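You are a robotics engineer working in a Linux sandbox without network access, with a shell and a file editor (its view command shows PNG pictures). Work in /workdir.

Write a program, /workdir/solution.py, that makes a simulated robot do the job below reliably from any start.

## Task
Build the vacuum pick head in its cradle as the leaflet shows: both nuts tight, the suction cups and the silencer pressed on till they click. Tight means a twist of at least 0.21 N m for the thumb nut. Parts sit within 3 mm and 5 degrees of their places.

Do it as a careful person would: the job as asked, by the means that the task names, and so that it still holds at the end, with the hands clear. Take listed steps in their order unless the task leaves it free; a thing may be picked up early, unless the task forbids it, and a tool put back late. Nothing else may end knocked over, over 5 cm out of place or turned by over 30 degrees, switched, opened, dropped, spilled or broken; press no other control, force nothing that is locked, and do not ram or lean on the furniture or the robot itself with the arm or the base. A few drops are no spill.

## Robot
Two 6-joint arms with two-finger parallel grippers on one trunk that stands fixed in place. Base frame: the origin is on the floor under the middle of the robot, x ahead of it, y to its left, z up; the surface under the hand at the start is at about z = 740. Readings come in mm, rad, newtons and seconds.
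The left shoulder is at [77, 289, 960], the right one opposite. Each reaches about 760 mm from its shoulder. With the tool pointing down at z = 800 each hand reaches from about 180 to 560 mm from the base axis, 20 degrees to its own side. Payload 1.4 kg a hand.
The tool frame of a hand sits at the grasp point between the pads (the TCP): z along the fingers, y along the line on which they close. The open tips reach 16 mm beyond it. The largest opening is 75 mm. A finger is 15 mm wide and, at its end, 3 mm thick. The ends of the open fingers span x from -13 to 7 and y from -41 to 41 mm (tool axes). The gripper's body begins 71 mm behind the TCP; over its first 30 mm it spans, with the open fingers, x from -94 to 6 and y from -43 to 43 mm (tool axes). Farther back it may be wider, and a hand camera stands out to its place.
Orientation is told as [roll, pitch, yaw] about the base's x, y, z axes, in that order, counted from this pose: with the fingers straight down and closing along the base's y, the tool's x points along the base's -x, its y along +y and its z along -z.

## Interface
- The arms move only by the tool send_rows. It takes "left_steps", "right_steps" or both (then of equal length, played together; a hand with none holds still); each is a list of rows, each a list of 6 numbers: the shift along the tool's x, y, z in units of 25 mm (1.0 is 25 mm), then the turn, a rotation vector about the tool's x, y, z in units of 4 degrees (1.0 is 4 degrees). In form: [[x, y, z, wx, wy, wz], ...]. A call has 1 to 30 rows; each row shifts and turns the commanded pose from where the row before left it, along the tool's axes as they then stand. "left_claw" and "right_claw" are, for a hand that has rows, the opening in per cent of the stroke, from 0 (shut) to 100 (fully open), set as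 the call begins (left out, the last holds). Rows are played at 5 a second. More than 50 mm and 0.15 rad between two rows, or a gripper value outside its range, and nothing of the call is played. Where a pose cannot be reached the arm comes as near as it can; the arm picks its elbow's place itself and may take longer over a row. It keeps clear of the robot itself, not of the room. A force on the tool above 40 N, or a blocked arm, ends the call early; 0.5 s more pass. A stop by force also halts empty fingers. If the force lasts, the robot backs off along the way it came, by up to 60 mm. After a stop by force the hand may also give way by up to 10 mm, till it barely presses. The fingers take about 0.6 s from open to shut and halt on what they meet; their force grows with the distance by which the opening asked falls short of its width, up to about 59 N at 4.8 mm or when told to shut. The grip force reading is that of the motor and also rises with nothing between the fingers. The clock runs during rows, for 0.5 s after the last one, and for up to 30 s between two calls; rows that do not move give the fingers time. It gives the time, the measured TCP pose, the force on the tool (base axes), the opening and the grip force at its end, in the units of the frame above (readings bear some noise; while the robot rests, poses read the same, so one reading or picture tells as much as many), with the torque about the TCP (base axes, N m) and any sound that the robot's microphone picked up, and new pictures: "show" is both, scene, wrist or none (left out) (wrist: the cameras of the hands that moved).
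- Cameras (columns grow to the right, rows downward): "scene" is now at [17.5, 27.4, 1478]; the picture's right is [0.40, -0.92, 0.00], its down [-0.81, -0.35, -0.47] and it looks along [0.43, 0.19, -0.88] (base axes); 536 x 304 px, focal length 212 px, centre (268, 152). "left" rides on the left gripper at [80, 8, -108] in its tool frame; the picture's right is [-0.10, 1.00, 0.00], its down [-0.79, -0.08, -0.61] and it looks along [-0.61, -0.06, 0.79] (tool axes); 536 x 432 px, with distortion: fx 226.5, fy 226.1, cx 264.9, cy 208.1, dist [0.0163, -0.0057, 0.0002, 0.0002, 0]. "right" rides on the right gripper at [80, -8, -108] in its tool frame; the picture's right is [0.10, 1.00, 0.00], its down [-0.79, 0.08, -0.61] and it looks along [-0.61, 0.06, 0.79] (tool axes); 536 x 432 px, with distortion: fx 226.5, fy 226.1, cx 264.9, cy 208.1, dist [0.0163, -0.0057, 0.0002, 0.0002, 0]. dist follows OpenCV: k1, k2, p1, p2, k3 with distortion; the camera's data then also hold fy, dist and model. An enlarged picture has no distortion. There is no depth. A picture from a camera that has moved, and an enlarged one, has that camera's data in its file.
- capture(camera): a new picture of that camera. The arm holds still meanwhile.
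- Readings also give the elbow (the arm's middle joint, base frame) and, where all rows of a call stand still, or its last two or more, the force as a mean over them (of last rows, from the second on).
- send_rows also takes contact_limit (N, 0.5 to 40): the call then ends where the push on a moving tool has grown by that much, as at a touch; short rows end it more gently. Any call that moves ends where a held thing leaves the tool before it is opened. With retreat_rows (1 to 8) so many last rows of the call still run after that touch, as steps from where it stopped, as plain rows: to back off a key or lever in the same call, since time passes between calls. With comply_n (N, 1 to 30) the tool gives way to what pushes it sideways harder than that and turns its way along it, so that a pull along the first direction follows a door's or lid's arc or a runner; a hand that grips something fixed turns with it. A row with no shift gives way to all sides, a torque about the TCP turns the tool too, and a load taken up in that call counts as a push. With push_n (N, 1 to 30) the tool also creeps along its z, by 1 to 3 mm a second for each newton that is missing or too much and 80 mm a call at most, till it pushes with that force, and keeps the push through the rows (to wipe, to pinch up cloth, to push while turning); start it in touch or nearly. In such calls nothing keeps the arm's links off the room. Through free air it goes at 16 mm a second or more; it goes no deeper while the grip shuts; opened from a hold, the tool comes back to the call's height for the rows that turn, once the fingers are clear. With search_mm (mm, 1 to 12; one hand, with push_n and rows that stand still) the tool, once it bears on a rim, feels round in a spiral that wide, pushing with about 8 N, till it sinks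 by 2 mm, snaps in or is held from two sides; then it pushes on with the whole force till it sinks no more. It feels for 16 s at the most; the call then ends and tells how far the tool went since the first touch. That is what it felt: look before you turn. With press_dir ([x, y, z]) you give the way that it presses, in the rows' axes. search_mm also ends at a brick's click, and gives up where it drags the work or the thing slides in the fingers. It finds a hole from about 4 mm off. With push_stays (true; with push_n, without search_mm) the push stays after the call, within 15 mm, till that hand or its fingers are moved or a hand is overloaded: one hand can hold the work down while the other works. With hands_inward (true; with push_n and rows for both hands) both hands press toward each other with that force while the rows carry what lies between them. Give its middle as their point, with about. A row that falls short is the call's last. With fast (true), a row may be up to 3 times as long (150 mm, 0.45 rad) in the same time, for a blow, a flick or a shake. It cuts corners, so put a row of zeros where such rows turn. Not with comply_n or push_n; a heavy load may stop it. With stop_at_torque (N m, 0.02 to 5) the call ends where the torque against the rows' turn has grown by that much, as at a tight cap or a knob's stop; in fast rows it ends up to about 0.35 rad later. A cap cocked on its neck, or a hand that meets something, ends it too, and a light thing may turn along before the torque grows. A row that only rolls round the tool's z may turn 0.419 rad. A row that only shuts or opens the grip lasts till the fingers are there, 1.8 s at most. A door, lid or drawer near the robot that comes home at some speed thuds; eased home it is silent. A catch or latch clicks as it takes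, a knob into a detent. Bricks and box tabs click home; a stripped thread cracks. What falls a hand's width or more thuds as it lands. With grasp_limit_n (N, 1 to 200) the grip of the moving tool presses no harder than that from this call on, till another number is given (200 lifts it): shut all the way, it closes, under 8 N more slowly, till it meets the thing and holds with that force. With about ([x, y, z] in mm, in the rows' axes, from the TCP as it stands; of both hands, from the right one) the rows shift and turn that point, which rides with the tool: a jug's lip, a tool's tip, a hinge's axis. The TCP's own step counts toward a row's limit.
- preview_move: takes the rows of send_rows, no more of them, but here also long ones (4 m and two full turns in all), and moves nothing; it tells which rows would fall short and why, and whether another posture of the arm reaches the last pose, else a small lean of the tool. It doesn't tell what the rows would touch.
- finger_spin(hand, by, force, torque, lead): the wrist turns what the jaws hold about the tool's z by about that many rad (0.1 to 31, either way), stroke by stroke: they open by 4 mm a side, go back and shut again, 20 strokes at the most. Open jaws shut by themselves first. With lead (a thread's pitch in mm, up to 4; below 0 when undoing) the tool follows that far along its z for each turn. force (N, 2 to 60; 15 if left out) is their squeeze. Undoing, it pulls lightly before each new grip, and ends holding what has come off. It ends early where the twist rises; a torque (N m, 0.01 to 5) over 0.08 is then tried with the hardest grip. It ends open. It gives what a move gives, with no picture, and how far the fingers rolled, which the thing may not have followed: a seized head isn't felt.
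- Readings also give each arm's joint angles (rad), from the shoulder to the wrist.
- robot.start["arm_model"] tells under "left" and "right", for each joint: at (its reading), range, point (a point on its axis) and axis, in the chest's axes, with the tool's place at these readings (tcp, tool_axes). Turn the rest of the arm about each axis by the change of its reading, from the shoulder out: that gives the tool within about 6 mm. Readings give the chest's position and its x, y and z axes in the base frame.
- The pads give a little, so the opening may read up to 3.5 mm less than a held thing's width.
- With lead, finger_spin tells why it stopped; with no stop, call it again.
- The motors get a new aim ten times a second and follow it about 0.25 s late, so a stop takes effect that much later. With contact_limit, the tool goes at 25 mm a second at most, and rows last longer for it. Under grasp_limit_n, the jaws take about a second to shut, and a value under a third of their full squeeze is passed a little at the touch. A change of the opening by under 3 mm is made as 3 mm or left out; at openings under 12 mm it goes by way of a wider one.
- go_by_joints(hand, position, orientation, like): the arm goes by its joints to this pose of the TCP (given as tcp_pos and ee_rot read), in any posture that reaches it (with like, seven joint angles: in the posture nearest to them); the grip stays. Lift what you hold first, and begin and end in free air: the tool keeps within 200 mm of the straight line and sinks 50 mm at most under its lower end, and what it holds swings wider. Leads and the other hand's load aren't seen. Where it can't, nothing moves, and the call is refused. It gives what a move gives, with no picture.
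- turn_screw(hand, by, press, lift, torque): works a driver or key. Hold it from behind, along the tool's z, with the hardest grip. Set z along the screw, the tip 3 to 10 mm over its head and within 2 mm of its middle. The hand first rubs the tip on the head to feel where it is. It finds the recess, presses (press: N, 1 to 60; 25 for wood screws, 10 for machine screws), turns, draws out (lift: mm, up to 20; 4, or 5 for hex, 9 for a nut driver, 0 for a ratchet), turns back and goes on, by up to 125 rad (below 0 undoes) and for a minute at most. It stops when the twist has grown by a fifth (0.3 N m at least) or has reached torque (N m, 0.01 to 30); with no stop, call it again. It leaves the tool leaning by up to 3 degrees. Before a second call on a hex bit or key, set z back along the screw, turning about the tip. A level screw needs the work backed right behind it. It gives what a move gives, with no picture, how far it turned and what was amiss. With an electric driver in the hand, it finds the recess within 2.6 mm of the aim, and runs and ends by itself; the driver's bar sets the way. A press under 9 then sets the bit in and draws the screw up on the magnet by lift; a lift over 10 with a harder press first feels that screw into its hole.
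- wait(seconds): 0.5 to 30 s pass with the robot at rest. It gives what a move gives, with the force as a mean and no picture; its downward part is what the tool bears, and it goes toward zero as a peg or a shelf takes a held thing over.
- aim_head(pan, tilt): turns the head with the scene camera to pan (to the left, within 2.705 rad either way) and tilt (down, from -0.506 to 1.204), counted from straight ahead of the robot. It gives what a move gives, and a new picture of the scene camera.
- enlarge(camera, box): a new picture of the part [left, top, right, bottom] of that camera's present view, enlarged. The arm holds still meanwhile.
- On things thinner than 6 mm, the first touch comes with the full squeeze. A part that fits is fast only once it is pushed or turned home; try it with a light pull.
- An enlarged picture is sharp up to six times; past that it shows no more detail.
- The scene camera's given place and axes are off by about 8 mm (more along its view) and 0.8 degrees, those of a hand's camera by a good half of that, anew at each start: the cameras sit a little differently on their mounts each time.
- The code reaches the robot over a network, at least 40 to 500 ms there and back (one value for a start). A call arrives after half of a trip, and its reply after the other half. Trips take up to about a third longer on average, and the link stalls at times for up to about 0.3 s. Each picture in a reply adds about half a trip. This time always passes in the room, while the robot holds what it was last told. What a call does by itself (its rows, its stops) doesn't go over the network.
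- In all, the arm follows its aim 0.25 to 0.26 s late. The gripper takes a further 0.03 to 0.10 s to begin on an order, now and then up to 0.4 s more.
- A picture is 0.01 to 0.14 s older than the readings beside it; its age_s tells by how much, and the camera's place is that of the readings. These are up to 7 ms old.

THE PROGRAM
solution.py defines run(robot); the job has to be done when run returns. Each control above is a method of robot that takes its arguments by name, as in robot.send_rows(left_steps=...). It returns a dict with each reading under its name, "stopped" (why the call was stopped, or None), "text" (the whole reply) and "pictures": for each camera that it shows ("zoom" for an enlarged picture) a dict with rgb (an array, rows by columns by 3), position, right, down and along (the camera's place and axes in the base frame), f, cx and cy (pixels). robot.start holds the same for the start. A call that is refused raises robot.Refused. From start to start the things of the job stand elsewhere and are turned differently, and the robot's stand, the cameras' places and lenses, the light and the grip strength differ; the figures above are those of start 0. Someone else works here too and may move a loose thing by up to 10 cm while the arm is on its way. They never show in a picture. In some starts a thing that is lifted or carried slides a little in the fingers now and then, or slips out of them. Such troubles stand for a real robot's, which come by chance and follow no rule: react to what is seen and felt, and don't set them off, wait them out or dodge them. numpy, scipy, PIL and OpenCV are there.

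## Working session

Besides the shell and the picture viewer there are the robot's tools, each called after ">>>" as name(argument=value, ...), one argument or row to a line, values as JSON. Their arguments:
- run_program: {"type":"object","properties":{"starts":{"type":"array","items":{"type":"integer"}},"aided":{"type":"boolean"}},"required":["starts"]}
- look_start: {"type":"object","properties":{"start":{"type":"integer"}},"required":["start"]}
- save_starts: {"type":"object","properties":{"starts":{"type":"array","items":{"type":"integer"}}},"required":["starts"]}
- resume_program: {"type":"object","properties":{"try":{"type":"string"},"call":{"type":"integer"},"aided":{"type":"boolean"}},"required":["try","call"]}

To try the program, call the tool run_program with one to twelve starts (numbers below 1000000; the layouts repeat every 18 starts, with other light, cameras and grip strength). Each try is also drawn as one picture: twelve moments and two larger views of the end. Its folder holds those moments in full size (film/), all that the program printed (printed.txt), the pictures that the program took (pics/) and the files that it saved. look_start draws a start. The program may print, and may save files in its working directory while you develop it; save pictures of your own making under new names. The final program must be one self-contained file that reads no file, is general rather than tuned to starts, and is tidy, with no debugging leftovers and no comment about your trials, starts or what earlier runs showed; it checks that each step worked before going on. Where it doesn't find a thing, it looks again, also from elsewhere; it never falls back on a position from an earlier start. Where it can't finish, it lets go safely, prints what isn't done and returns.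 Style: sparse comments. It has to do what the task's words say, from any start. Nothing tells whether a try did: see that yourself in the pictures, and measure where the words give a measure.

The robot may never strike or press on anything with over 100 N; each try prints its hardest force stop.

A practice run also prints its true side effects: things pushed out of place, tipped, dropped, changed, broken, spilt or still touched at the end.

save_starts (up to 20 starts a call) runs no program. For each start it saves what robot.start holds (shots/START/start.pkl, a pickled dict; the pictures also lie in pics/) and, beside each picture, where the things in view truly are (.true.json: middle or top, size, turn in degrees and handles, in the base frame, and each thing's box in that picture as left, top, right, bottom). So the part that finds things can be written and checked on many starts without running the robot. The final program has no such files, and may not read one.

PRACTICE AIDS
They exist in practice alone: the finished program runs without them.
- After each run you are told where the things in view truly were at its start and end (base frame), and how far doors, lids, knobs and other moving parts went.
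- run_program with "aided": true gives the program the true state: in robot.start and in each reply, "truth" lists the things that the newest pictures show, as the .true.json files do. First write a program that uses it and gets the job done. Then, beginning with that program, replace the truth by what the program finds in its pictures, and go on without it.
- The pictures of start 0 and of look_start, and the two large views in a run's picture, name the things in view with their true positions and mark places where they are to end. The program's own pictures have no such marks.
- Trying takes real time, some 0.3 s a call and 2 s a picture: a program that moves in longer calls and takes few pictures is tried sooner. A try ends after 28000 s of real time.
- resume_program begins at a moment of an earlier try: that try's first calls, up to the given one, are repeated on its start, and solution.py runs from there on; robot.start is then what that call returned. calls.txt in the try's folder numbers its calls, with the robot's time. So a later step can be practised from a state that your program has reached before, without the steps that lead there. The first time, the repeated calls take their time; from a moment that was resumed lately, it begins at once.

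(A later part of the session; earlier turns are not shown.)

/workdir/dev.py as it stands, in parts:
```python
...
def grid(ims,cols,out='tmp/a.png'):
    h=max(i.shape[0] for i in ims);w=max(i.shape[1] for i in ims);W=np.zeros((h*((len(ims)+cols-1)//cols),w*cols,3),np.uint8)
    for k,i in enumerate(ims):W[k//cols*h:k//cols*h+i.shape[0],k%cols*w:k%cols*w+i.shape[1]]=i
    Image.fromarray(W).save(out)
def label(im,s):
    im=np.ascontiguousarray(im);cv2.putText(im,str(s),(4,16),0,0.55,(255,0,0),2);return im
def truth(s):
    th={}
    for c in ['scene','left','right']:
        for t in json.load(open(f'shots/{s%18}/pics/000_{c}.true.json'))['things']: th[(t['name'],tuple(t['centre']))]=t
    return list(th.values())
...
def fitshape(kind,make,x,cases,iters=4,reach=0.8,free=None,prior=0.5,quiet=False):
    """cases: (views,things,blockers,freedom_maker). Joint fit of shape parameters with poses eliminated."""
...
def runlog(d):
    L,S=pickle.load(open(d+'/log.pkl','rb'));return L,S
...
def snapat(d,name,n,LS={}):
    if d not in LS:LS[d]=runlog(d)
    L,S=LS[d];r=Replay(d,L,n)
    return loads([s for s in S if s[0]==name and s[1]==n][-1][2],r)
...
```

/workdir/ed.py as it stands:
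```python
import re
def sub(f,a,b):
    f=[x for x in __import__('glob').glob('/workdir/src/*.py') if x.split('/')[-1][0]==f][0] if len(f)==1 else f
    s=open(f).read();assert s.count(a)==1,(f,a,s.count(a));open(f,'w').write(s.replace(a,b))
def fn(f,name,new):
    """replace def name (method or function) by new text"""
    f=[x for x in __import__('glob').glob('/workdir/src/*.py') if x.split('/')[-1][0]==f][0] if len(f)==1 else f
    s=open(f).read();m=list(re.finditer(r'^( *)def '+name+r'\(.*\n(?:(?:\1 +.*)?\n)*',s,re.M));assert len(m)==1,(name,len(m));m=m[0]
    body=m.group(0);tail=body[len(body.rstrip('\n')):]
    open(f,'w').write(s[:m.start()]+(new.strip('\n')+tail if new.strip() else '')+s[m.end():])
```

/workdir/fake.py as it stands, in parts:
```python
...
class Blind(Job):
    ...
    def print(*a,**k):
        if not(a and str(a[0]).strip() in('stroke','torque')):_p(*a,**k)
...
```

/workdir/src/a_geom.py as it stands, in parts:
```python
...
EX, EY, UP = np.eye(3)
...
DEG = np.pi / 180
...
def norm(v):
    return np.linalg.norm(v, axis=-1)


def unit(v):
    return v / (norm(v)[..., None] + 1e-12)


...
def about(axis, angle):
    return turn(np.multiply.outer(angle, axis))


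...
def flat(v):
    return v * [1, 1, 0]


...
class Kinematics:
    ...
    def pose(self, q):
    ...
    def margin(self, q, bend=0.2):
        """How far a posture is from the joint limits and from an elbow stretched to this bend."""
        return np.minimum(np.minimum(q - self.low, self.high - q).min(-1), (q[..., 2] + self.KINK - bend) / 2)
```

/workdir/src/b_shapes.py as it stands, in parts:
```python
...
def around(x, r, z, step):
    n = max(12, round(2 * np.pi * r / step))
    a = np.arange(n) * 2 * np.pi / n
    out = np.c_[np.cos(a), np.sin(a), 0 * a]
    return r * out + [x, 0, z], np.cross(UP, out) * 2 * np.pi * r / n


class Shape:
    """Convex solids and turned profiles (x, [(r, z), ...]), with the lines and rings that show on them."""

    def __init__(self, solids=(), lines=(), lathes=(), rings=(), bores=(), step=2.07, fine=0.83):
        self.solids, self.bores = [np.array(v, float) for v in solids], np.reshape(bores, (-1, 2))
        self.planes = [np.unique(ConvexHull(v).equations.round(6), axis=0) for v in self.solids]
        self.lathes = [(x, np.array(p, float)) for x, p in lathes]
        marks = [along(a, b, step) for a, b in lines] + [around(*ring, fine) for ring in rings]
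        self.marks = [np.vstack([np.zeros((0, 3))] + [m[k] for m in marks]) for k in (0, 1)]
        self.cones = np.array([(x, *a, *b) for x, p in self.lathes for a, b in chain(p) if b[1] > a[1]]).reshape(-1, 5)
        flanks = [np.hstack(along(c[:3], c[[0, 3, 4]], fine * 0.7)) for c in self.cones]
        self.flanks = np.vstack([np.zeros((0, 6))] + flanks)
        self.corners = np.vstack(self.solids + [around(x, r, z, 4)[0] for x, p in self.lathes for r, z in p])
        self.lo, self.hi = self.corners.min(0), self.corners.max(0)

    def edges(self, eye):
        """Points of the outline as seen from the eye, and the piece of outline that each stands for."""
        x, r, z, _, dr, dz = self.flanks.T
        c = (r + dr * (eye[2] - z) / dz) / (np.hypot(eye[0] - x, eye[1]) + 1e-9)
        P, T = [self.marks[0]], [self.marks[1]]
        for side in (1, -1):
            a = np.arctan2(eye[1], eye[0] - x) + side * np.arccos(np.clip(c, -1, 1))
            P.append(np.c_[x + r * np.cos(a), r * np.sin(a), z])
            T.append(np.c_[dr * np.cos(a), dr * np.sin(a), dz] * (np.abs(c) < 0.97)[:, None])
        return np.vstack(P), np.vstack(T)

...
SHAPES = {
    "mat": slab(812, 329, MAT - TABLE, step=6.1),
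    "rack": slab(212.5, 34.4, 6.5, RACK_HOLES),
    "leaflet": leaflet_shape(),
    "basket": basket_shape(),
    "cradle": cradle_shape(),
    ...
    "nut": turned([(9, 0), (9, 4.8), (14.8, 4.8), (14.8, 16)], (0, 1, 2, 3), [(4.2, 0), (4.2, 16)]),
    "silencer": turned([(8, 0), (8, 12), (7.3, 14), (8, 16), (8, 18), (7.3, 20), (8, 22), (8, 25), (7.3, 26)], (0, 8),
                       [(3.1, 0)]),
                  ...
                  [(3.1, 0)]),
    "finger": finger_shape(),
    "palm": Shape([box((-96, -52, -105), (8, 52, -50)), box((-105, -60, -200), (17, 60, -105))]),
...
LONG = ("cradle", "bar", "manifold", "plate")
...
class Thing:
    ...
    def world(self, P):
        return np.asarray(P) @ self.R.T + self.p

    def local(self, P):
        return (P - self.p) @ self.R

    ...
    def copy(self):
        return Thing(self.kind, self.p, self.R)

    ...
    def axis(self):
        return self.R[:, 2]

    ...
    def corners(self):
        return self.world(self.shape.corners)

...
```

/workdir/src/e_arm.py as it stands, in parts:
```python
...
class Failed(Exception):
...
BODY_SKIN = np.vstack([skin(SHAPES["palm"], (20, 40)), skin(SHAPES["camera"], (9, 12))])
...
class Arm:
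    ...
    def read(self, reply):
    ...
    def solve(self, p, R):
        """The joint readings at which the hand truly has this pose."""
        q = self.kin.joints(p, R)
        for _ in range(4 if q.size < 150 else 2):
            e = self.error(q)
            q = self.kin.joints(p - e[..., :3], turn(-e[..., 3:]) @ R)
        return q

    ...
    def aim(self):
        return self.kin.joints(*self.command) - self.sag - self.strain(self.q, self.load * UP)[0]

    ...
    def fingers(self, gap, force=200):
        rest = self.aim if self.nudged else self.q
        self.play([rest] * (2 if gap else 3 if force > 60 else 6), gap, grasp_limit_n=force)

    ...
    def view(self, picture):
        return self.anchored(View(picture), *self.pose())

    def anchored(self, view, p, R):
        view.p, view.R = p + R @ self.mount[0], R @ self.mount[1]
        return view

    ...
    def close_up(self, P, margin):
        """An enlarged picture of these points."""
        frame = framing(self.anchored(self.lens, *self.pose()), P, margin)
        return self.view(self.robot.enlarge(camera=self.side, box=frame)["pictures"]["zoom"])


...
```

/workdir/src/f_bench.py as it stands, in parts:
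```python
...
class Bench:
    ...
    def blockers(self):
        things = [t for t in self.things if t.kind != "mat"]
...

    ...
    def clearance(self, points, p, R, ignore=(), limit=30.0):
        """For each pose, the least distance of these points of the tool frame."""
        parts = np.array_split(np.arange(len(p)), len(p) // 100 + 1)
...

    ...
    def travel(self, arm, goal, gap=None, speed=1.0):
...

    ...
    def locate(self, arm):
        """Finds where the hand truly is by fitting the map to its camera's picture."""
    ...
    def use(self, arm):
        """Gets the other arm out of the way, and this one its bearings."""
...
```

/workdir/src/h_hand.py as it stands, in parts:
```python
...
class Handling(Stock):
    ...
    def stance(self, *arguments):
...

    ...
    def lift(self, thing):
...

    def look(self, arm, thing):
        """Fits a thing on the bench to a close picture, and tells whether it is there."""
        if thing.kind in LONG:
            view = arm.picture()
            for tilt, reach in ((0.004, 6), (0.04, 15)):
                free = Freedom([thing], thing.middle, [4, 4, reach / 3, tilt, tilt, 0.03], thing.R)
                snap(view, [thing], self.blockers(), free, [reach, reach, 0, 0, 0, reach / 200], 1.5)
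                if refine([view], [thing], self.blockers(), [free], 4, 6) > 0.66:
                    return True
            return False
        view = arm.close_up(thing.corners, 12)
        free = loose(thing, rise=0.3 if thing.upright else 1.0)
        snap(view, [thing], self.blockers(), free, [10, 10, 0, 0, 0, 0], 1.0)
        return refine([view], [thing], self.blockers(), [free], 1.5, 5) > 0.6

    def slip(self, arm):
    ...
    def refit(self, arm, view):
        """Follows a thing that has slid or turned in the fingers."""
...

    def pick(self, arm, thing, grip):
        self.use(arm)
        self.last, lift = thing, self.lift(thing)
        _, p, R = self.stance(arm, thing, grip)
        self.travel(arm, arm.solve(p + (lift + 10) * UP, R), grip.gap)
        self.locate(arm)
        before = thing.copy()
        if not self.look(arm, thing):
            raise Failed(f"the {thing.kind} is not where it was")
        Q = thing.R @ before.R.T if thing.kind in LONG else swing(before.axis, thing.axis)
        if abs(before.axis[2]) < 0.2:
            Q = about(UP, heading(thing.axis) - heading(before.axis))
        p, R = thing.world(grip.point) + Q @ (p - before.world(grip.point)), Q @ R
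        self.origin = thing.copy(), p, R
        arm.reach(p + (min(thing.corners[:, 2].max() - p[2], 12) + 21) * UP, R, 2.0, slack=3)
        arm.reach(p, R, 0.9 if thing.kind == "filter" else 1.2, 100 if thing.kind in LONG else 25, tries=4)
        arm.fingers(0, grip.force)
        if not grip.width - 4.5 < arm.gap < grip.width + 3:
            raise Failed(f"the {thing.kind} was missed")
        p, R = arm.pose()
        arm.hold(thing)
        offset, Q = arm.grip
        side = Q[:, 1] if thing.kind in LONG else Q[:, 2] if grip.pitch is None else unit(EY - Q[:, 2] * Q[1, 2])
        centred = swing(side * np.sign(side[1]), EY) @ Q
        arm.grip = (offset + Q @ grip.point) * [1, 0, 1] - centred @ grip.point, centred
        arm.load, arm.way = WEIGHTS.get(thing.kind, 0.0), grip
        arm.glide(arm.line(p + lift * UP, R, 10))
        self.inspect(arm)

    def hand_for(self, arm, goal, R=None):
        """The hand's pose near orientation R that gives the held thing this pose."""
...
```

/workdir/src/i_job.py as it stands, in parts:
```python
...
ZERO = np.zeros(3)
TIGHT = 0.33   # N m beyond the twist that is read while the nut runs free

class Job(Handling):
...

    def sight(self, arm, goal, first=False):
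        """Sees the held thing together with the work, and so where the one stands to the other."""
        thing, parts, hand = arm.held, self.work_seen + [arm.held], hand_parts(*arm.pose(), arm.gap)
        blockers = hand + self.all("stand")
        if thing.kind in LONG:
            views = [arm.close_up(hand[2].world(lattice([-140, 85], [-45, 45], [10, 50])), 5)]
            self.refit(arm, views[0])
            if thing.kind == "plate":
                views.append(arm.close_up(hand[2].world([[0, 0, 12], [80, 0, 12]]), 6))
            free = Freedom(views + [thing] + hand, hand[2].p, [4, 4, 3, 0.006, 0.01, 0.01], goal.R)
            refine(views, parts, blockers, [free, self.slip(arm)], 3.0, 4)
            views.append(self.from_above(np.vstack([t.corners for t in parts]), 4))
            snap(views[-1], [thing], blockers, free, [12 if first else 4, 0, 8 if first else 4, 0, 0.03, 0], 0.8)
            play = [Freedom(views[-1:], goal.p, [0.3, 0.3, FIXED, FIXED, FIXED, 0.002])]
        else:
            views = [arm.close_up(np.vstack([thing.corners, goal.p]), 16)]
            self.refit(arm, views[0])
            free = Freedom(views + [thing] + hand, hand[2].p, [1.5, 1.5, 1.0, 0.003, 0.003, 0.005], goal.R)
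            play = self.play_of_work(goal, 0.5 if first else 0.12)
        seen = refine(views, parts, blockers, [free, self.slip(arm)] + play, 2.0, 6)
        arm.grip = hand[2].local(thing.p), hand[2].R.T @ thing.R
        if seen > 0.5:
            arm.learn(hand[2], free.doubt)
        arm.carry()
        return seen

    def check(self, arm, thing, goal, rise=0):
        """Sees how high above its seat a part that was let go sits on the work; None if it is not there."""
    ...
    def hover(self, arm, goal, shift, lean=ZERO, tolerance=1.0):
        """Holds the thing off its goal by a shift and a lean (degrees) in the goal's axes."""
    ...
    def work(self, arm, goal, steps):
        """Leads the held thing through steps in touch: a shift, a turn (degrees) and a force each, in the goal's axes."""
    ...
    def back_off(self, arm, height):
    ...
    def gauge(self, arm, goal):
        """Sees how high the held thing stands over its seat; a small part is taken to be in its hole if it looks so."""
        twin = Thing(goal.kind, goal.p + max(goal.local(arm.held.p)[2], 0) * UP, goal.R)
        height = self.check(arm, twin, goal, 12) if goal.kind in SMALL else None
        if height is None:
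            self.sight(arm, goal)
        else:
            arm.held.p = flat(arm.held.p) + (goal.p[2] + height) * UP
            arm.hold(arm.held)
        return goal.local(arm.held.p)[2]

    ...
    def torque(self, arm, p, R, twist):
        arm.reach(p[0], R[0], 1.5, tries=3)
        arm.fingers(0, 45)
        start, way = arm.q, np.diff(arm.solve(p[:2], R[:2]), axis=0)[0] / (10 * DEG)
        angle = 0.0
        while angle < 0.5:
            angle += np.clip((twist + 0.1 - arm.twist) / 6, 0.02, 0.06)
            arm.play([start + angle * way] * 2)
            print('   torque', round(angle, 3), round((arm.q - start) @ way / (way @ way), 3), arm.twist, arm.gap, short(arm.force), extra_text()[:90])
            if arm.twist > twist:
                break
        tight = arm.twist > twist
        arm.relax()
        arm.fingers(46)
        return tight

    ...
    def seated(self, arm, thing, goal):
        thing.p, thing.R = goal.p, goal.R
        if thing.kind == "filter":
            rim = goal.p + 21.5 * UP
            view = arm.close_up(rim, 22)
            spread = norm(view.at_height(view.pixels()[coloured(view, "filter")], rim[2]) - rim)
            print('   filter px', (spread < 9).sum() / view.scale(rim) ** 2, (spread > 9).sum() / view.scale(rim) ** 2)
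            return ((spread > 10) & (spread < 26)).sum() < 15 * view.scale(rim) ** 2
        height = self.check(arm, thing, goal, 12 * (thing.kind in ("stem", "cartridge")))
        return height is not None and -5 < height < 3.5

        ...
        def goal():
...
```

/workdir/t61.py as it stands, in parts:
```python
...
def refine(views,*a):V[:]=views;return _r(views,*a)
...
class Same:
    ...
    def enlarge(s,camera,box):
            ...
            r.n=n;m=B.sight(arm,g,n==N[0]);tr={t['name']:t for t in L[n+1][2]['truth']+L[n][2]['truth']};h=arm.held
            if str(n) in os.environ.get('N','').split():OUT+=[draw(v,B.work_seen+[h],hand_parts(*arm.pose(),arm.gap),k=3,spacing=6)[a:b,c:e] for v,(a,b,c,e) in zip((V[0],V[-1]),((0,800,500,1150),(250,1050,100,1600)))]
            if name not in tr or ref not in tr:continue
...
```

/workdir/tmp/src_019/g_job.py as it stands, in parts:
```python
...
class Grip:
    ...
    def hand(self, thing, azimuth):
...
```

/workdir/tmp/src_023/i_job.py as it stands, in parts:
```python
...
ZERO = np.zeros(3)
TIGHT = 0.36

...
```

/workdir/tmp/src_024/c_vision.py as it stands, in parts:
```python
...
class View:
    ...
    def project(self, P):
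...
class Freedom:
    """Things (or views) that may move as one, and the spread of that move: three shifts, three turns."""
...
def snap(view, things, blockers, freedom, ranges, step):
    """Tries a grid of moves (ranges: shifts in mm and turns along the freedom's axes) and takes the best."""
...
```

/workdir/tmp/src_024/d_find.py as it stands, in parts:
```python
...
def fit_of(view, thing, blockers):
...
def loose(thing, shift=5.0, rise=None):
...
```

View /workdir/tmp/a.png

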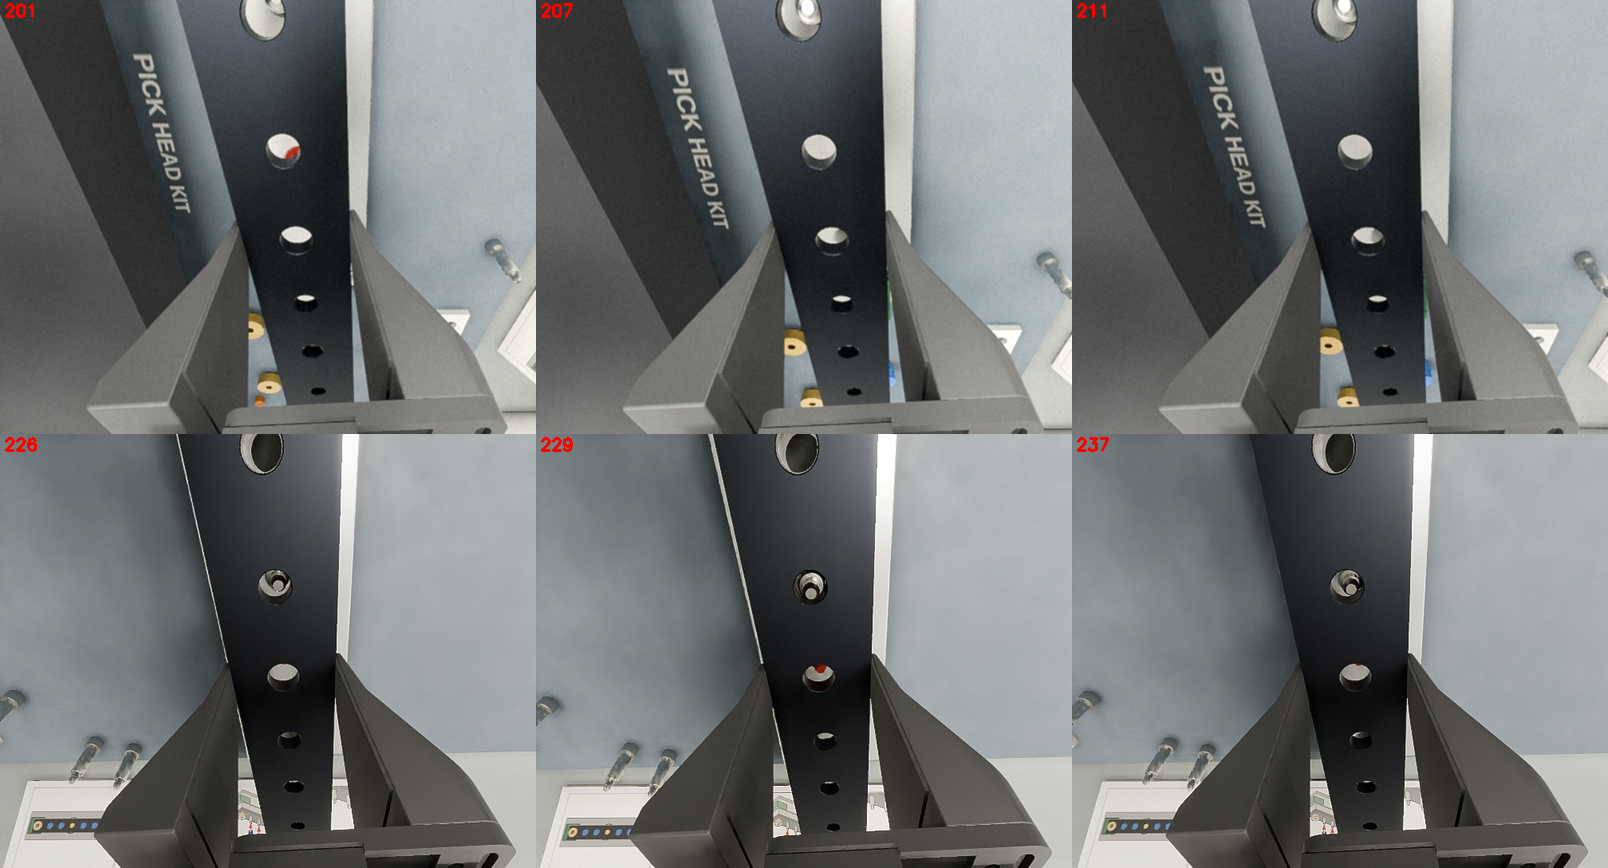

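```bash
cd /workdir && export OMP_NUM_THREADS=1; sed -i 's/^OUT=\[\]/OUT=[];import dev;dev.refine=refine/' t61.py; N=294 python t61.py p 59 && echo ok
```

```text
59 plate reg [-1.1 -0.5] 5 bias [ 2.1 -0.  -1.4 -0. ] [0.4 0.4 0.5 0.2]Traceback (most recent call last):
  File "/workdir/t61.py", line 29, in <module>
    if OUT:Image.fromarray(np.vstack([np.hstack(OUT[k:k+2]) for k in range(0,len(OUT),2)])).save('tmp/a.png')
                                      ~~~~~~~~~^^^^^^^^^^^^
    return _nx.concatenate(arrs, 1, dtype=dtype, casting=casting)
           ~~~~~~~~~~~~~~~^^^^^^^^^^^^^^^^^^^^^^^^^^^^^^^^^^^^^^^
ValueError: all the input array dimensions except for the concatenation axis must match exactly, but along dimension 0, the array at index 0 has size 800 and the array at index 1 has size 662
```

```bash
cd /workdir && export OMP_NUM_THREADS=1; sed -i 's/(0,800,500,1150),(250,1050,100,1600)/(0,900,550,1150),(0,900,400,1300)/' t61.py; N=294 python t61.py p 59 && echo ok
```

```text
59 plate reg [-1.1 -0.5] 5 bias [ 2.1 -0.  -1.4 -0. ] [0.4 0.4 0.5 0.2]
ok
```

View /workdir/tmp/a.png

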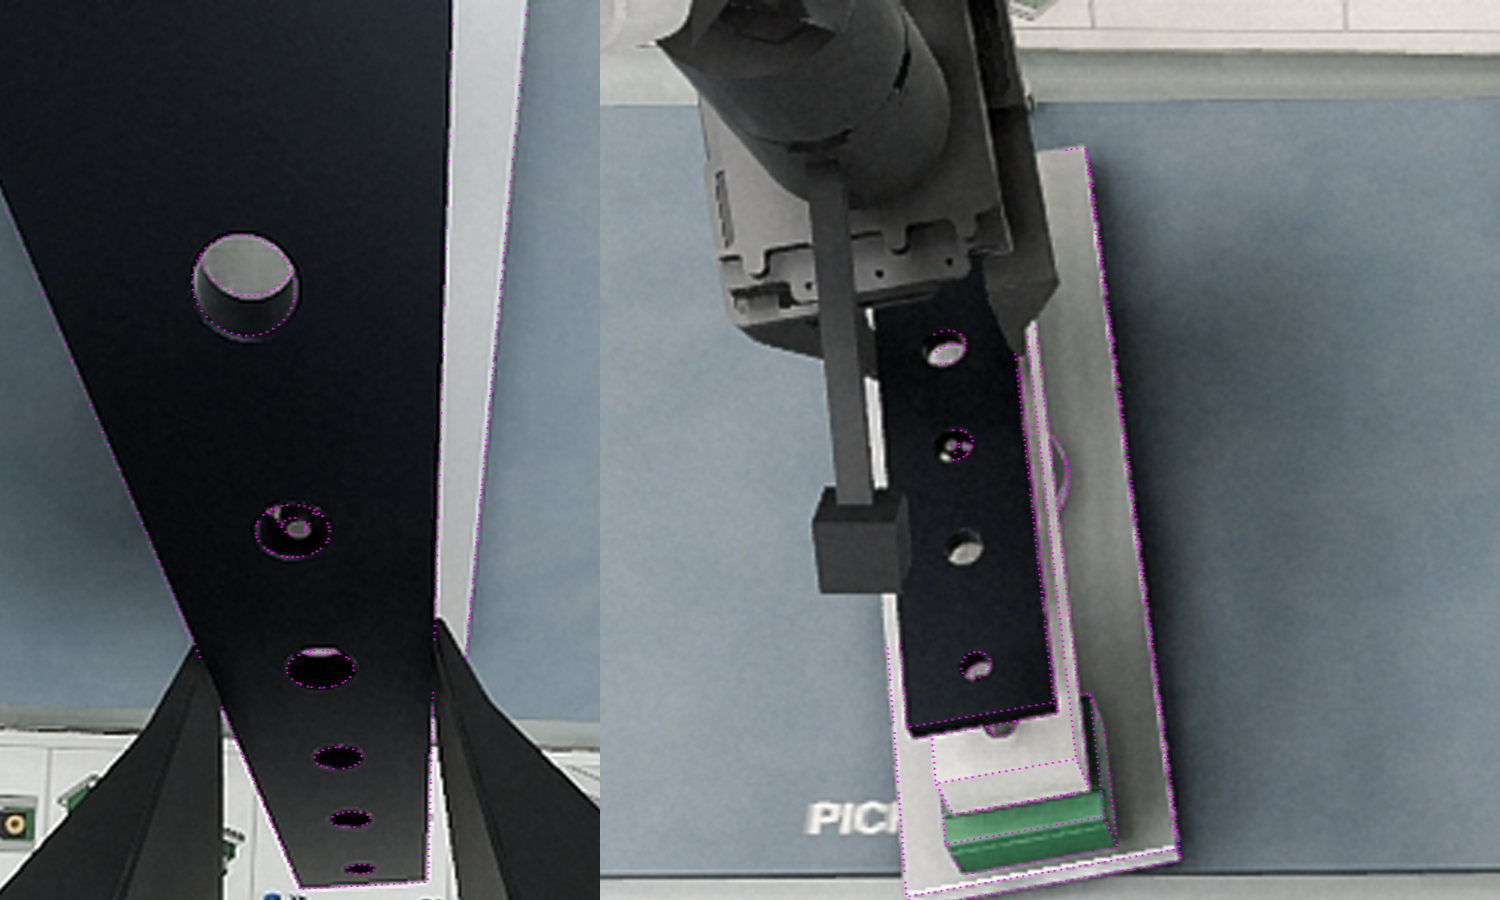

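```bash
cd /workdir && export OMP_NUM_THREADS=1; cat > e5.py <<'E'
from ed import *
sub('b','rings=(), bores=(), step=2.07, fine=0.83):','rings=(), bores=(), step=2.07, fine=0.83, dome=None):')
sub('b','''        self.cones = np.array(''','''        self.dome = dome and around(0, *dome, fine)
        self.cones = np.array(''')
sub('b','''        for side in (1, -1):
            a = np.arctan2''','''        if self.dome:   # a rounded rim shows on its far side only
            P.append(self.dome[0])
            T.append(self.dome[1] * ((flat(self.dome[0]) * (eye - self.dome[0])).sum(1, keepdims=True) < 0))
        for side in (1, -1):
            a = np.arctan2''')
fn('b','turned','''
def turned(profile, rings, bores=(), dome=None):
    return Shape(lathes=[(0, profile)], rings=[(0, *profile[i]) for i in rings] + [(0, *b) for b in bores], dome=dome)
''')
E
python e5.py; cat > t62.py <<'E'
from dev import *
import dev
def cases(kind,names=('look','inspect')):
  out=[]
  for d in sorted(glob.glob('runs/02[34]_start*')):
    L,S=runlog(d);c={}
    for nm,n,_ in S:
        if nm not in names or n<150:continue
        b,a,k=snapat(d,nm,n);t=a[1] if nm=='look' else a[0].held
        if t.kind!=kind or c.get(nm,0)>0 or not abs(t.axis[2])>.9:continue
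        c[nm]=1;v=a[0].view(b.robot.enlarge()['pictures']['zoom']);out.append((nm,d[-2:],n,v,t,b,a[0]))
  return out
if __name__=='__main__':
  ims=[]
  for kind in('silencer','cup'):
    C=cases(kind);print(len(C))
    for nm,s,n,v,t,b,arm in C[:6]:
        u=v.project(t.middle).astype(int);ims.append(label(np.pad(v.rgb,((100,100),(100,100),(0,0)))[u[1]-50:u[1]+250,u[0]-20:u[0]+220],s+nm))
  grid(ims,6)
E
python t62.py; python -c "
from dev import *
print({t['name']:t['size'] for s in range(18) for t in truth(s)})"
```

```text
13
10
{'build cradle': [300.0, 90.0, 36.0], 'carrier bar': [270.0, 50.0, 72.0], 'vacuum manifold': [270.0, 44.0, 24.0], 'clamp plate': [270.0, 44.0, 8.0], 'bronze filter': [14.0, 14.0, 10.0], 'cup stem': [14.0, 14.0, 49.0], 'venturi cartridge': [18.0, 18.0, 47.0], 'suction cup': [20.0, 20.0, 24.0]}
```

View /workdir/tmp/a.png

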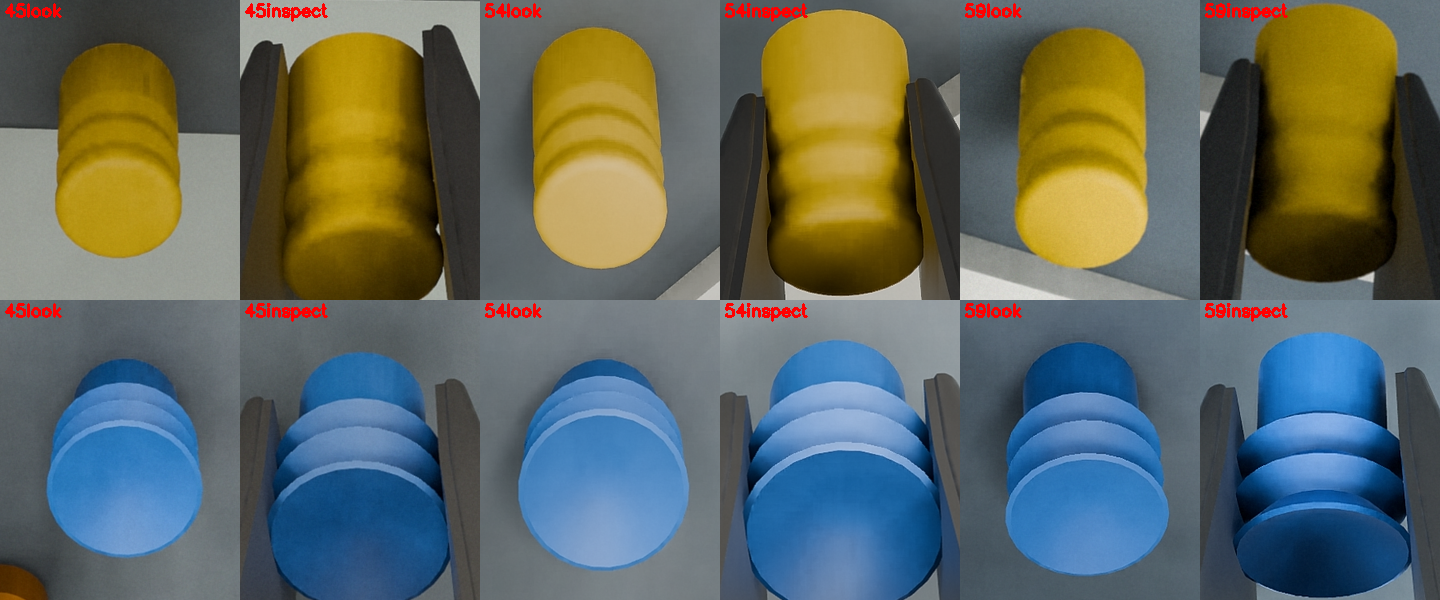

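```bash
cd /workdir && export OMP_NUM_THREADS=1; cat > t63.py <<'E'
from t62 import *
def sil(x):
    r,g,z1,z2,rd,zd,r0=x
    return turned([(r0,0),(r,z1-2),(g,z1),(r,z1+2),(r,z2-2),(g,z2),(r,z2+2),(rd,zd),(rd-.8,26)],(0,),[(3.1,0)],(rd,zd))
def cup(x):
    r0,r1,z1,r2,z2,r3,z3,r4,z4=x
    return turned([(r0,0),(r0,z1-1.8),(r1,z1),(6.8,(z1+z2)/2),(r2,z2),(6.8,(z2+z3)/2),(r3,z3),(r4,z4)],(0,2,4,6,7),[(3.1,0)])
for kind,make,x in(('silencer',sil,[8,7.3,14,20,7.9,25.6,8]),('cup',cup,[7.5,9.9,12.8,9.9,17.9,10,23.4,9.5,24])):
    C=cases(kind);K=[]
    for nm,s,n,v,t,b,arm in C:
        t.shape=SHAPES[kind]=make(x);B=[u for u in b.blockers() if u is not t];fr=(lambda t=t:loose(t,rise=.8)) if nm=='look' else (lambda b=b,arm=arm:b.slip(arm))
        if nm=='look':snap(v,[t],B,fr(),[10,10,0,0,0,0],1.)
        t.p0=t.p;F=[fr()]
        if refine([v],[t],B,F,2,6)>.7:K.append(([v],[t],B,F if nm=='look' else (lambda fr=fr:[fr()])))
    x=fitshape(kind,make,x,K,8,0.4)
    print([round(float((k[1][0].p-k[1][0].p0)@unit(k[1][0].p-k[0][0].p)),1) for k in K])
E
python t63.py
```

```text
silencer [8.03, 7.43, 14.73, 21.11, 7.93, 25.35, 8.02] sd [0.03 0.11 0.27 0.27 0.04 0.1  0.03] match [0.65 0.94]
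[-0.7, 0.5, -0.2, -2.2, -1.0, -0.8, 1.0, 0.5, -0.5, 0.1, 0.1, 0.4, 2.0]
cup [7.35, 9.8, 12.92, 9.81, 18.01, 10.02, 24.09, 9.37, 24.45] sd [0.04 0.04 0.11 0.04 0.11 0.02 0.1  0.02 0.1 ] match [0.88 0.97]
[0.1, -0.7, -0.2, 0.1, 1.9, -0.0, -1.1, 0.5, 0.1]
```

```bash
cd /workdir && for s in 54 59 64 67 69 70; do echo -n "$s: "; grep -E '^   stroke' runs/024_start$s/printed.txt | awk '{printf "%s/%s ", $3,$4}'; echo; grep -E '^   torque' runs/024_start$s/printed.txt | awk '{printf "%s,%s:%s%s ", $2,$3,$4,(NR==4?$6:"")}' | cut -c1-420; echo; done
```

```text
54: 8.60/0.09 8.42/0.07 7.13/0.06 6.37/0.08 6.11/0.08 4.97/0.08 4.07/0.13 3.65/0.08 2.80/0.07 1.78/0.04 1.07/-0.19 
0.06,0.045:0.08 0.12,0.078:0.22 0.168,0.123:0.25 0.212,0.167:0.31[-6.6,-1.0,-2.3] 0.245,0.203:0.33 0.275,0.228:0.37 0.298,0.25:0.38 0.32,0.268:0.41 0.34,0.284:0.51 0.06,0.02:0.24 0.12,0.082:0.19 0.18,0.156:0.17 0.24,0.218:0.08 0.3,0.248:0.32 0.36,0.304:0.38 0.42,0.352:0.5 0.48,0.402:0.54 0.54,0.45:0.62 0.06,0.006:0.4 0.12,0.068:0.4 0.18,0.13:0.3 0.24,0.19:0.27 0.3,0.26:0.06 0.36,0.326:0.11 0.42,0.368:0.4 0.48,0.415:0

59: 8.46/0.1 8.28/0.03 7.79/0.1 7.26/0.08 6.68/0.12 6.23/0.11 5.80/0.11 5.28/0.08 4.88/0.1 4.44/0.14 3.93/0.12 3.45/0.1 3.00/0.14 2.55/0.06 2.22/0.15 1.65/0.06 1.28/-0.14 
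0.06,0.033:0.15 0.12,0.083:0.22 0.172,0.145:0.25 0.218,0.192:0.19[0.6,-1.8,1.0] 0.275,0.243:0.39 0.298,0.261:0.31 0.335,0.299:0.37 0.362,0.326:0.4 0.383,0.348:0.41 0.403,0.373:0.45 

64: 8.91/0.12 8.18/0.09 7.38/0.16 6.05/0.05 5.19/0.12 4.50/0.08 4.24/0.13 3.57/0.05 2.68/0.13 1.89/0.07 1.14/-0.09 
0.06,0.019:0.24 0.108,0.055:0.39 0.132,0.083:0.43 0.152,0.096:0.47[3.4,3.8,1.1] 

67: 8.81/0.09 7.92/0.13 7.25/0.1 6.48/0.06 5.14/0.08 4.86/0.08 3.85/0.06 3.01/0.09 2.37/0.08 1.64/0.07 0.61/-0.1 
0.06,0.035:0.16 0.118,0.085:0.19 0.172,0.158:0.03 0.232,0.207:0.13[8.5,-6.3,3.6] 0.292,0.252:0.33 0.322,0.273:0.33 0.352,0.303:0.38 0.373,0.323:0.38 0.395,0.346:0.51 

69: 7.86/0.09 7.16/0.09 6.62/0.12 5.89/0.09 5.09/0.11 4.43/0.09 3.66/0.1 2.99/0.08 2.19/0.05 1.52/0.05 0.72/-0.11 
0.06,0.058:-0.05 0.12,0.102:0.09 0.18,0.136:0.25 0.225,0.176:0.36[-2.2,-3.0,-0.5] 0.252,0.201:0.36 0.278,0.222:0.42 0.298,0.239:0.38 0.322,0.268:0.42 0.342,0.285:0.41 0.362,0.298:0.42 0.382,0.322:0.43 

70: 7.77/0.11 7.24/0.06 6.46/0.08 5.73/0.1 4.94/0.11 4.29/0.1 3.33/0.09 2.64/0.08 2.05/0.09 1.21/0.11 0.51/-0.06 
0.06,0.028:0.32 0.095,0.056:0.28 0.137,0.089:0.38 0.162,0.113:0.37[-1.6,-1.0,1.1] 0.188,0.142:0.42 0.208,0.157:0.4 0.23,0.174:0.49 
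```

```bash
cd /workdir && export OMP_NUM_THREADS=1; cat > e6.py <<'E'
from ed import *
import re
s=open('src/b_shapes.py').read()
a=s.index('    "silencer": turned');b=s.index('    "finger": finger')
s=s[:a]+'''    "silencer": turned([(8, 0), (8, 12.7), (7.4, 14.7), (8, 16.7), (8, 19), (7.4, 21), (8, 23), (7.93, 25.35), (7.1, 26)], (0,),
                       [(3.1, 0)], (7.92, 25.35)),
    "cup": turned([(7.35, 0), (7.35, 11.1), (9.8, 12.9), (6.8, 15.5), (9.8, 18), (6.8, 21), (10, 24.05), (9.37, 24.4)],
                  (0, 2, 4, 6, 7), [(3.1, 0)]),
'''+s[b:]
open('src/b_shapes.py','w').write(s)
sub('h','''        view = arm.close_up(thing.corners, 12)
        free = loose(thing, rise=0.3 if thing.upright else 1.0)
        snap(view, [thing], self.blockers(), free, [10, 10, 0, 0, 0, 0], 1.0)
        return refine([view], [thing], self.blockers(), [free], 1.5, 5) > 0.6
''','''        view, blockers = arm.close_up(thing.corners, 12), [t for t in self.blockers() if t is not thing]
        twins = [thing.copy() for _ in range(3)]
        for twin, reach in zip(twins, (0, 4, 11)):
            free = loose(twin, rise=1.0 if thing.kind == "stem" else 2.0)
            snap(view, [twin], blockers, free, [reach, reach, 0, 0, 0, 0.15 * (not thing.upright)], 1.0)
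            refine([view], [twin], blockers, [free], 1.5 if reach else 3, 5)
        best = max(twins, key=lambda t: t.match + fit_of(view, t, blockers))
        if best.match > 0.6:
            thing.p, thing.R, thing.match = best.p, best.R, best.match
        return best.match > 0.6
''')
sub('h','''    def pick(self, arm, thing, grip):
        self.use(arm)
        self.last, lift = thing, self.lift(thing)
        _, p, R = self.stance(arm, thing, grip)
        self.travel(arm, arm.solve(p + (lift + 10) * UP, R), grip.gap)
        self.locate(arm)
        before = thing.copy()
''','''    def aim(self, arm, thing, grip, p, R):
        """Corrects the hand's pose for a grip by a look at the thing."""
        before = thing.copy()
''')
sub('h','''        p, R = thing.world(grip.point) + Q @ (p - before.world(grip.point)), Q @ R
        self.origin = thing.copy(), p, R
        arm.reach(p + (min(thing.corners[:, 2].max() - p[2], 12) + 21) * UP, R, 2.0, slack=3)
''','''        return thing.world(grip.point) + Q @ (p - before.world(grip.point)), Q @ R

    def pick(self, arm, thing, grip):
        self.use(arm)
        self.last, lift = thing, self.lift(thing)
        _, p, R = self.stance(arm, thing, grip)
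        self.travel(arm, arm.solve(p + (lift + 10) * UP, R), grip.gap)
        self.locate(arm)
        p, R = self.aim(arm, thing, grip, p, R)
        arm.reach(p + (min(thing.corners[:, 2].max() - p[2], 12) + 21) * UP, R, 2.0, slack=3)
        if thing.kind == "filter" and thing.upright:
            arm.reach(p + 4 * UP, R, tries=0)
            p, R = self.aim(arm, thing, grip, p, R)
        self.origin = thing.copy(), p, R
''')
fn('h','slip','''
    def slip(self, arm, share=1.0):
        p, R = arm.pose()
        return Freedom([arm.held], p + 10 * R[:, 2], share * np.array([1.5, 0.5, 1.5, 0.01, 0.08, 0.01]), R)
''')
sub('i','def sight(self, arm, goal, first=False):','def sight(self, arm, goal, first=False, rigid=False):')
sub('i','''            self.refit(arm, views[0])
            free = Freedom(views + [thing] + hand, hand[2].p, [1.5''','''            if not rigid:
                self.refit(arm, views[0])
            free = Freedom(views + [thing] + hand, hand[2].p, [1.5''')
sub('i','[free, self.slip(arm)] + play, 2.0, 6)','[free, self.slip(arm, 0.02 if rigid else 1.0)] + play, 3.0 if rigid else 2.0, 6)')
sub('i','TIGHT = 0.33','TIGHT = 0.36')
sub('i','arm.fingers(0, 45)','arm.fingers(0)')
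sub('i','''        twin = Thing(goal.kind, goal.p + max(goal.local(arm.held.p)[2], 0) * UP, goal.R)
        height = self.check(arm, twin, goal, 12) if''','''        twin = Thing(goal.kind, goal.p + max(goal.local(arm.held.p)[2], 5) * UP, goal.R)
        height = self.check(arm, twin, goal, 8) if''')
sub('i','''        height = self.check(arm, thing, goal, 12 * (thing.kind in ("stem", "cartridge")))
''','''        rise = 8 * (thing.kind in ("stem", "cartridge"))
        thing.p = goal.p + 0.6 * rise * UP
        height = self.check(arm, thing, goal, rise)
''')
fn('i','miss','''
    def ends(self, thing, goal):
        """How far the ends of a thing are from their places, in the goal's axes."""
        ends = np.array([[-118, 0, 0], [118, 0, 0]]) * (thing.kind in LONG)
        return goal.local(thing.world(ends)) - ends * np.sign(thing.R[:, 0] @ goal.R[:, 0])

    def miss(self, thing, goal):
        return norm(flat(self.ends(thing, goal))).max()
''')
fn('i','enter','''
    def twist_in(self, bias, depth, long):
        """Steps that press a part on the rim and twist it to and fro."""
        twists = [2.2, 0, -2.2, 0, 3, 0, -3, 0, 1, 0] if long else [5, 0, -5, 0, 3, 0]
        return [(bias + [1.5 * np.sin(k * 0.7) * long, 0, depth - 4], a * UP, -min(0.5 + 0.5 * k, 2.5) * UP)
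                for k, a in enumerate(twists)]

    def straight_in(self, arm, goal, bias, depth):
        self.hover(arm, goal, bias + (depth + (6 if goal.kind in LONG else 4)) * UP)
        return [(bias + (depth + z) * UP, ZERO, ZERO) for z in (1.5, -1, -3.5)]

    def rolled_in(self, arm, goal, bias, depth):
        """Rolled about its long axis, the plate takes the loose stems by their barbs and leads them into its holes."""
        p, R = self.hand_for(arm, goal)
        Q = about(goal.R[:, 0], np.array([20, -20]) * DEG)
        p, R = goal.p + depth * UP + Q @ (p - goal.p), Q @ R
        room = np.minimum(60 * arm.kin.margin(arm.solve(p, R)), self.clearance(BODY_SKIN, p, R, [arm.held]))
        side = 1 if room[0] > room[1] else -1
        self.hover(arm, goal, bias + (depth + 19) * UP, 20 * side * EX, 1.3)
        way = (0, 14, 20), (0, 11, 20), (0.5, 8.5, 20), (1.5, 6.5, 20), (2, 4.5, 20), (2, 2.5, 20), (2, 0.5, 20), \\
              (2, -1, 18), (1.7, -2, 15), (1.3, -2, 12), (1, -2, 9), (0.6, -2, 6), (0.3, -2, 3), (0, -3, 0)
        return [(bias + [0, -side * y, depth + z], side * roll * EX, ZERO) for y, z, roll in way]

    def enter(self, arm, goal, depth):
        """Sets the held thing on the rim and twists it in; lifts it and lines it up anew where it stays out."""
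        long, bias, sunk = goal.kind in LONG, ZERO, depth - min(3, depth / 2)
        for n in range(8):
            steps = (self.rolled_in if goal.kind == "plate" and n % 2 else self.straight_in)(arm, goal, bias, depth)
            if self.work(arm, goal, steps + self.twist_in(bias, depth, long)) < sunk - 2 and not long:
                return
            unloaded = arm.samples, arm.weights
            self.sight(arm, goal, rigid=goal.kind == "filter")
            off, height = goal.local(arm.held.p), self.ends(arm.held, goal)[:, 2].max()
            if height < sunk or goal.kind == "filter" and height < depth - 1.2 and norm(flat(off)) < 1.3:
                return
            arm.samples, arm.weights = unloaded
            # on the rim its height is known, and with it the error along the line of sight
            line = (arm.anchored(arm.lens, *arm.pose()).p - arm.held.p) @ goal.R
            error = line / line[2] * np.clip(off[2] - depth, -2, 2) * (not long)
            bias = flat(np.clip(0.7 * error + 0.5 * (bias - off), -2, 2))
            self.back_off(arm, 7 if long else 5)
        raise Failed(f"the {goal.kind} would not go in")
''')
E
python e6.py; grep -hE "^ *[0-9]+-[0-9]+ (work|enter|attempt)" runs/024_start{54,59,64,67,70}/printed.txt | awk '/work/{n++; w=w" "$4} /enter/{printf "[%s]", w; n=0;w=""} /attempt/{print " "$3,$(NF-1),$NF; w=""}' | cut -c1-150
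```

```text
 (bar -> t=71.1
[ 44.11] (manifold -> t=113.6
[ 0.35] (filter t=198.8 5s
[ 3.55] (stem -> t=228.5
[ 20.95 11.85] (cartridge t=324.1 6s
[ 23.67 23.39 23.16 24.64 26.02 26.13 22.10] (plate t=447.6 4s
[ 6.70] (nut t=667.6 6s
[ 1.24] (silencer -> t=711.3
[ -0.09] (cup t=757.9 2s
 (bar -> t=100.6
[ 45.89] (manifold -> t=150.3
[ 0.46] (filter t=230.1 5s
[ 5.73] (stem -> t=258.9
[ 15.17] (cartridge t=398.9 37s
[ 17.61] (plate -> t=439.1
[ 7.77] (nut t=668.9 5s
[ 12.63 5.91 12.67 14.85 15.03 14.86 15.04 14.56][ -1.25] (silencer t=872.7 16s
[ 5.88 5.52 2.40] (cup -> t=928.6
 (bar -> t=164.6
[ 41.86] (manifold -> t=197.4
[ 1.61] (filter t=270.8 9s
[ 1.20] (stem t=469.7 80s
[ 10.91] (cartridge t=535.8 5s
[ 23.39 25.56 25.95 25.74 25.38 18.91] (plate t=628.6 6s
[ 7.47] (nut t=843.0 8s
[ 0.43] (silencer t=880.0 2s
[ -2.54][ -1.25 -5.80 -7.86 -15.91] (cup ! t=927.3
 (bar t=103.3 2s
[ 40.57] (manifold -> t=150.1
[ 2.35 1.16 3.20 1.24 1.29 1.35 3.51 1.47][ 1.74] (filter t=291.6 9s
[ 6.03] (stem -> t=325.4
[ 18.00 17.72 17.48] (cartridge t=513.3 52s
[ 25.72 26.15 26.29 26.16 25.42 26.06 26.20 26.06][ 25.04 24.83 24.92 26.32 25.19 25.02 25.30 25.87][ 25.09 25.04 25.24 25.40 25.35 25.16 25.39 25.86]
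[ 9.06] (nut t=1471.4 7s
[ 12.78 12.65 13.00 12.89 5.77 5.51 5.67 5.61] (silencer t=1624.1 10s
 (bar -> t=113.0
[ 48.74 43.81] (manifold t=173.9 3s
[ 1.71] (filter -> t=205.6
[ 4.19] (stem -> t=236.8
[ 11.77] (cartridge -> t=271.6
[ 21.42] (plate t=338.1 3s
[ 11.17] (nut t=643.5 27s
[ 2.49] (silencer t=680.1 4s
[ 6.45 6.30 1.67] (cup t=737.0 4s
```

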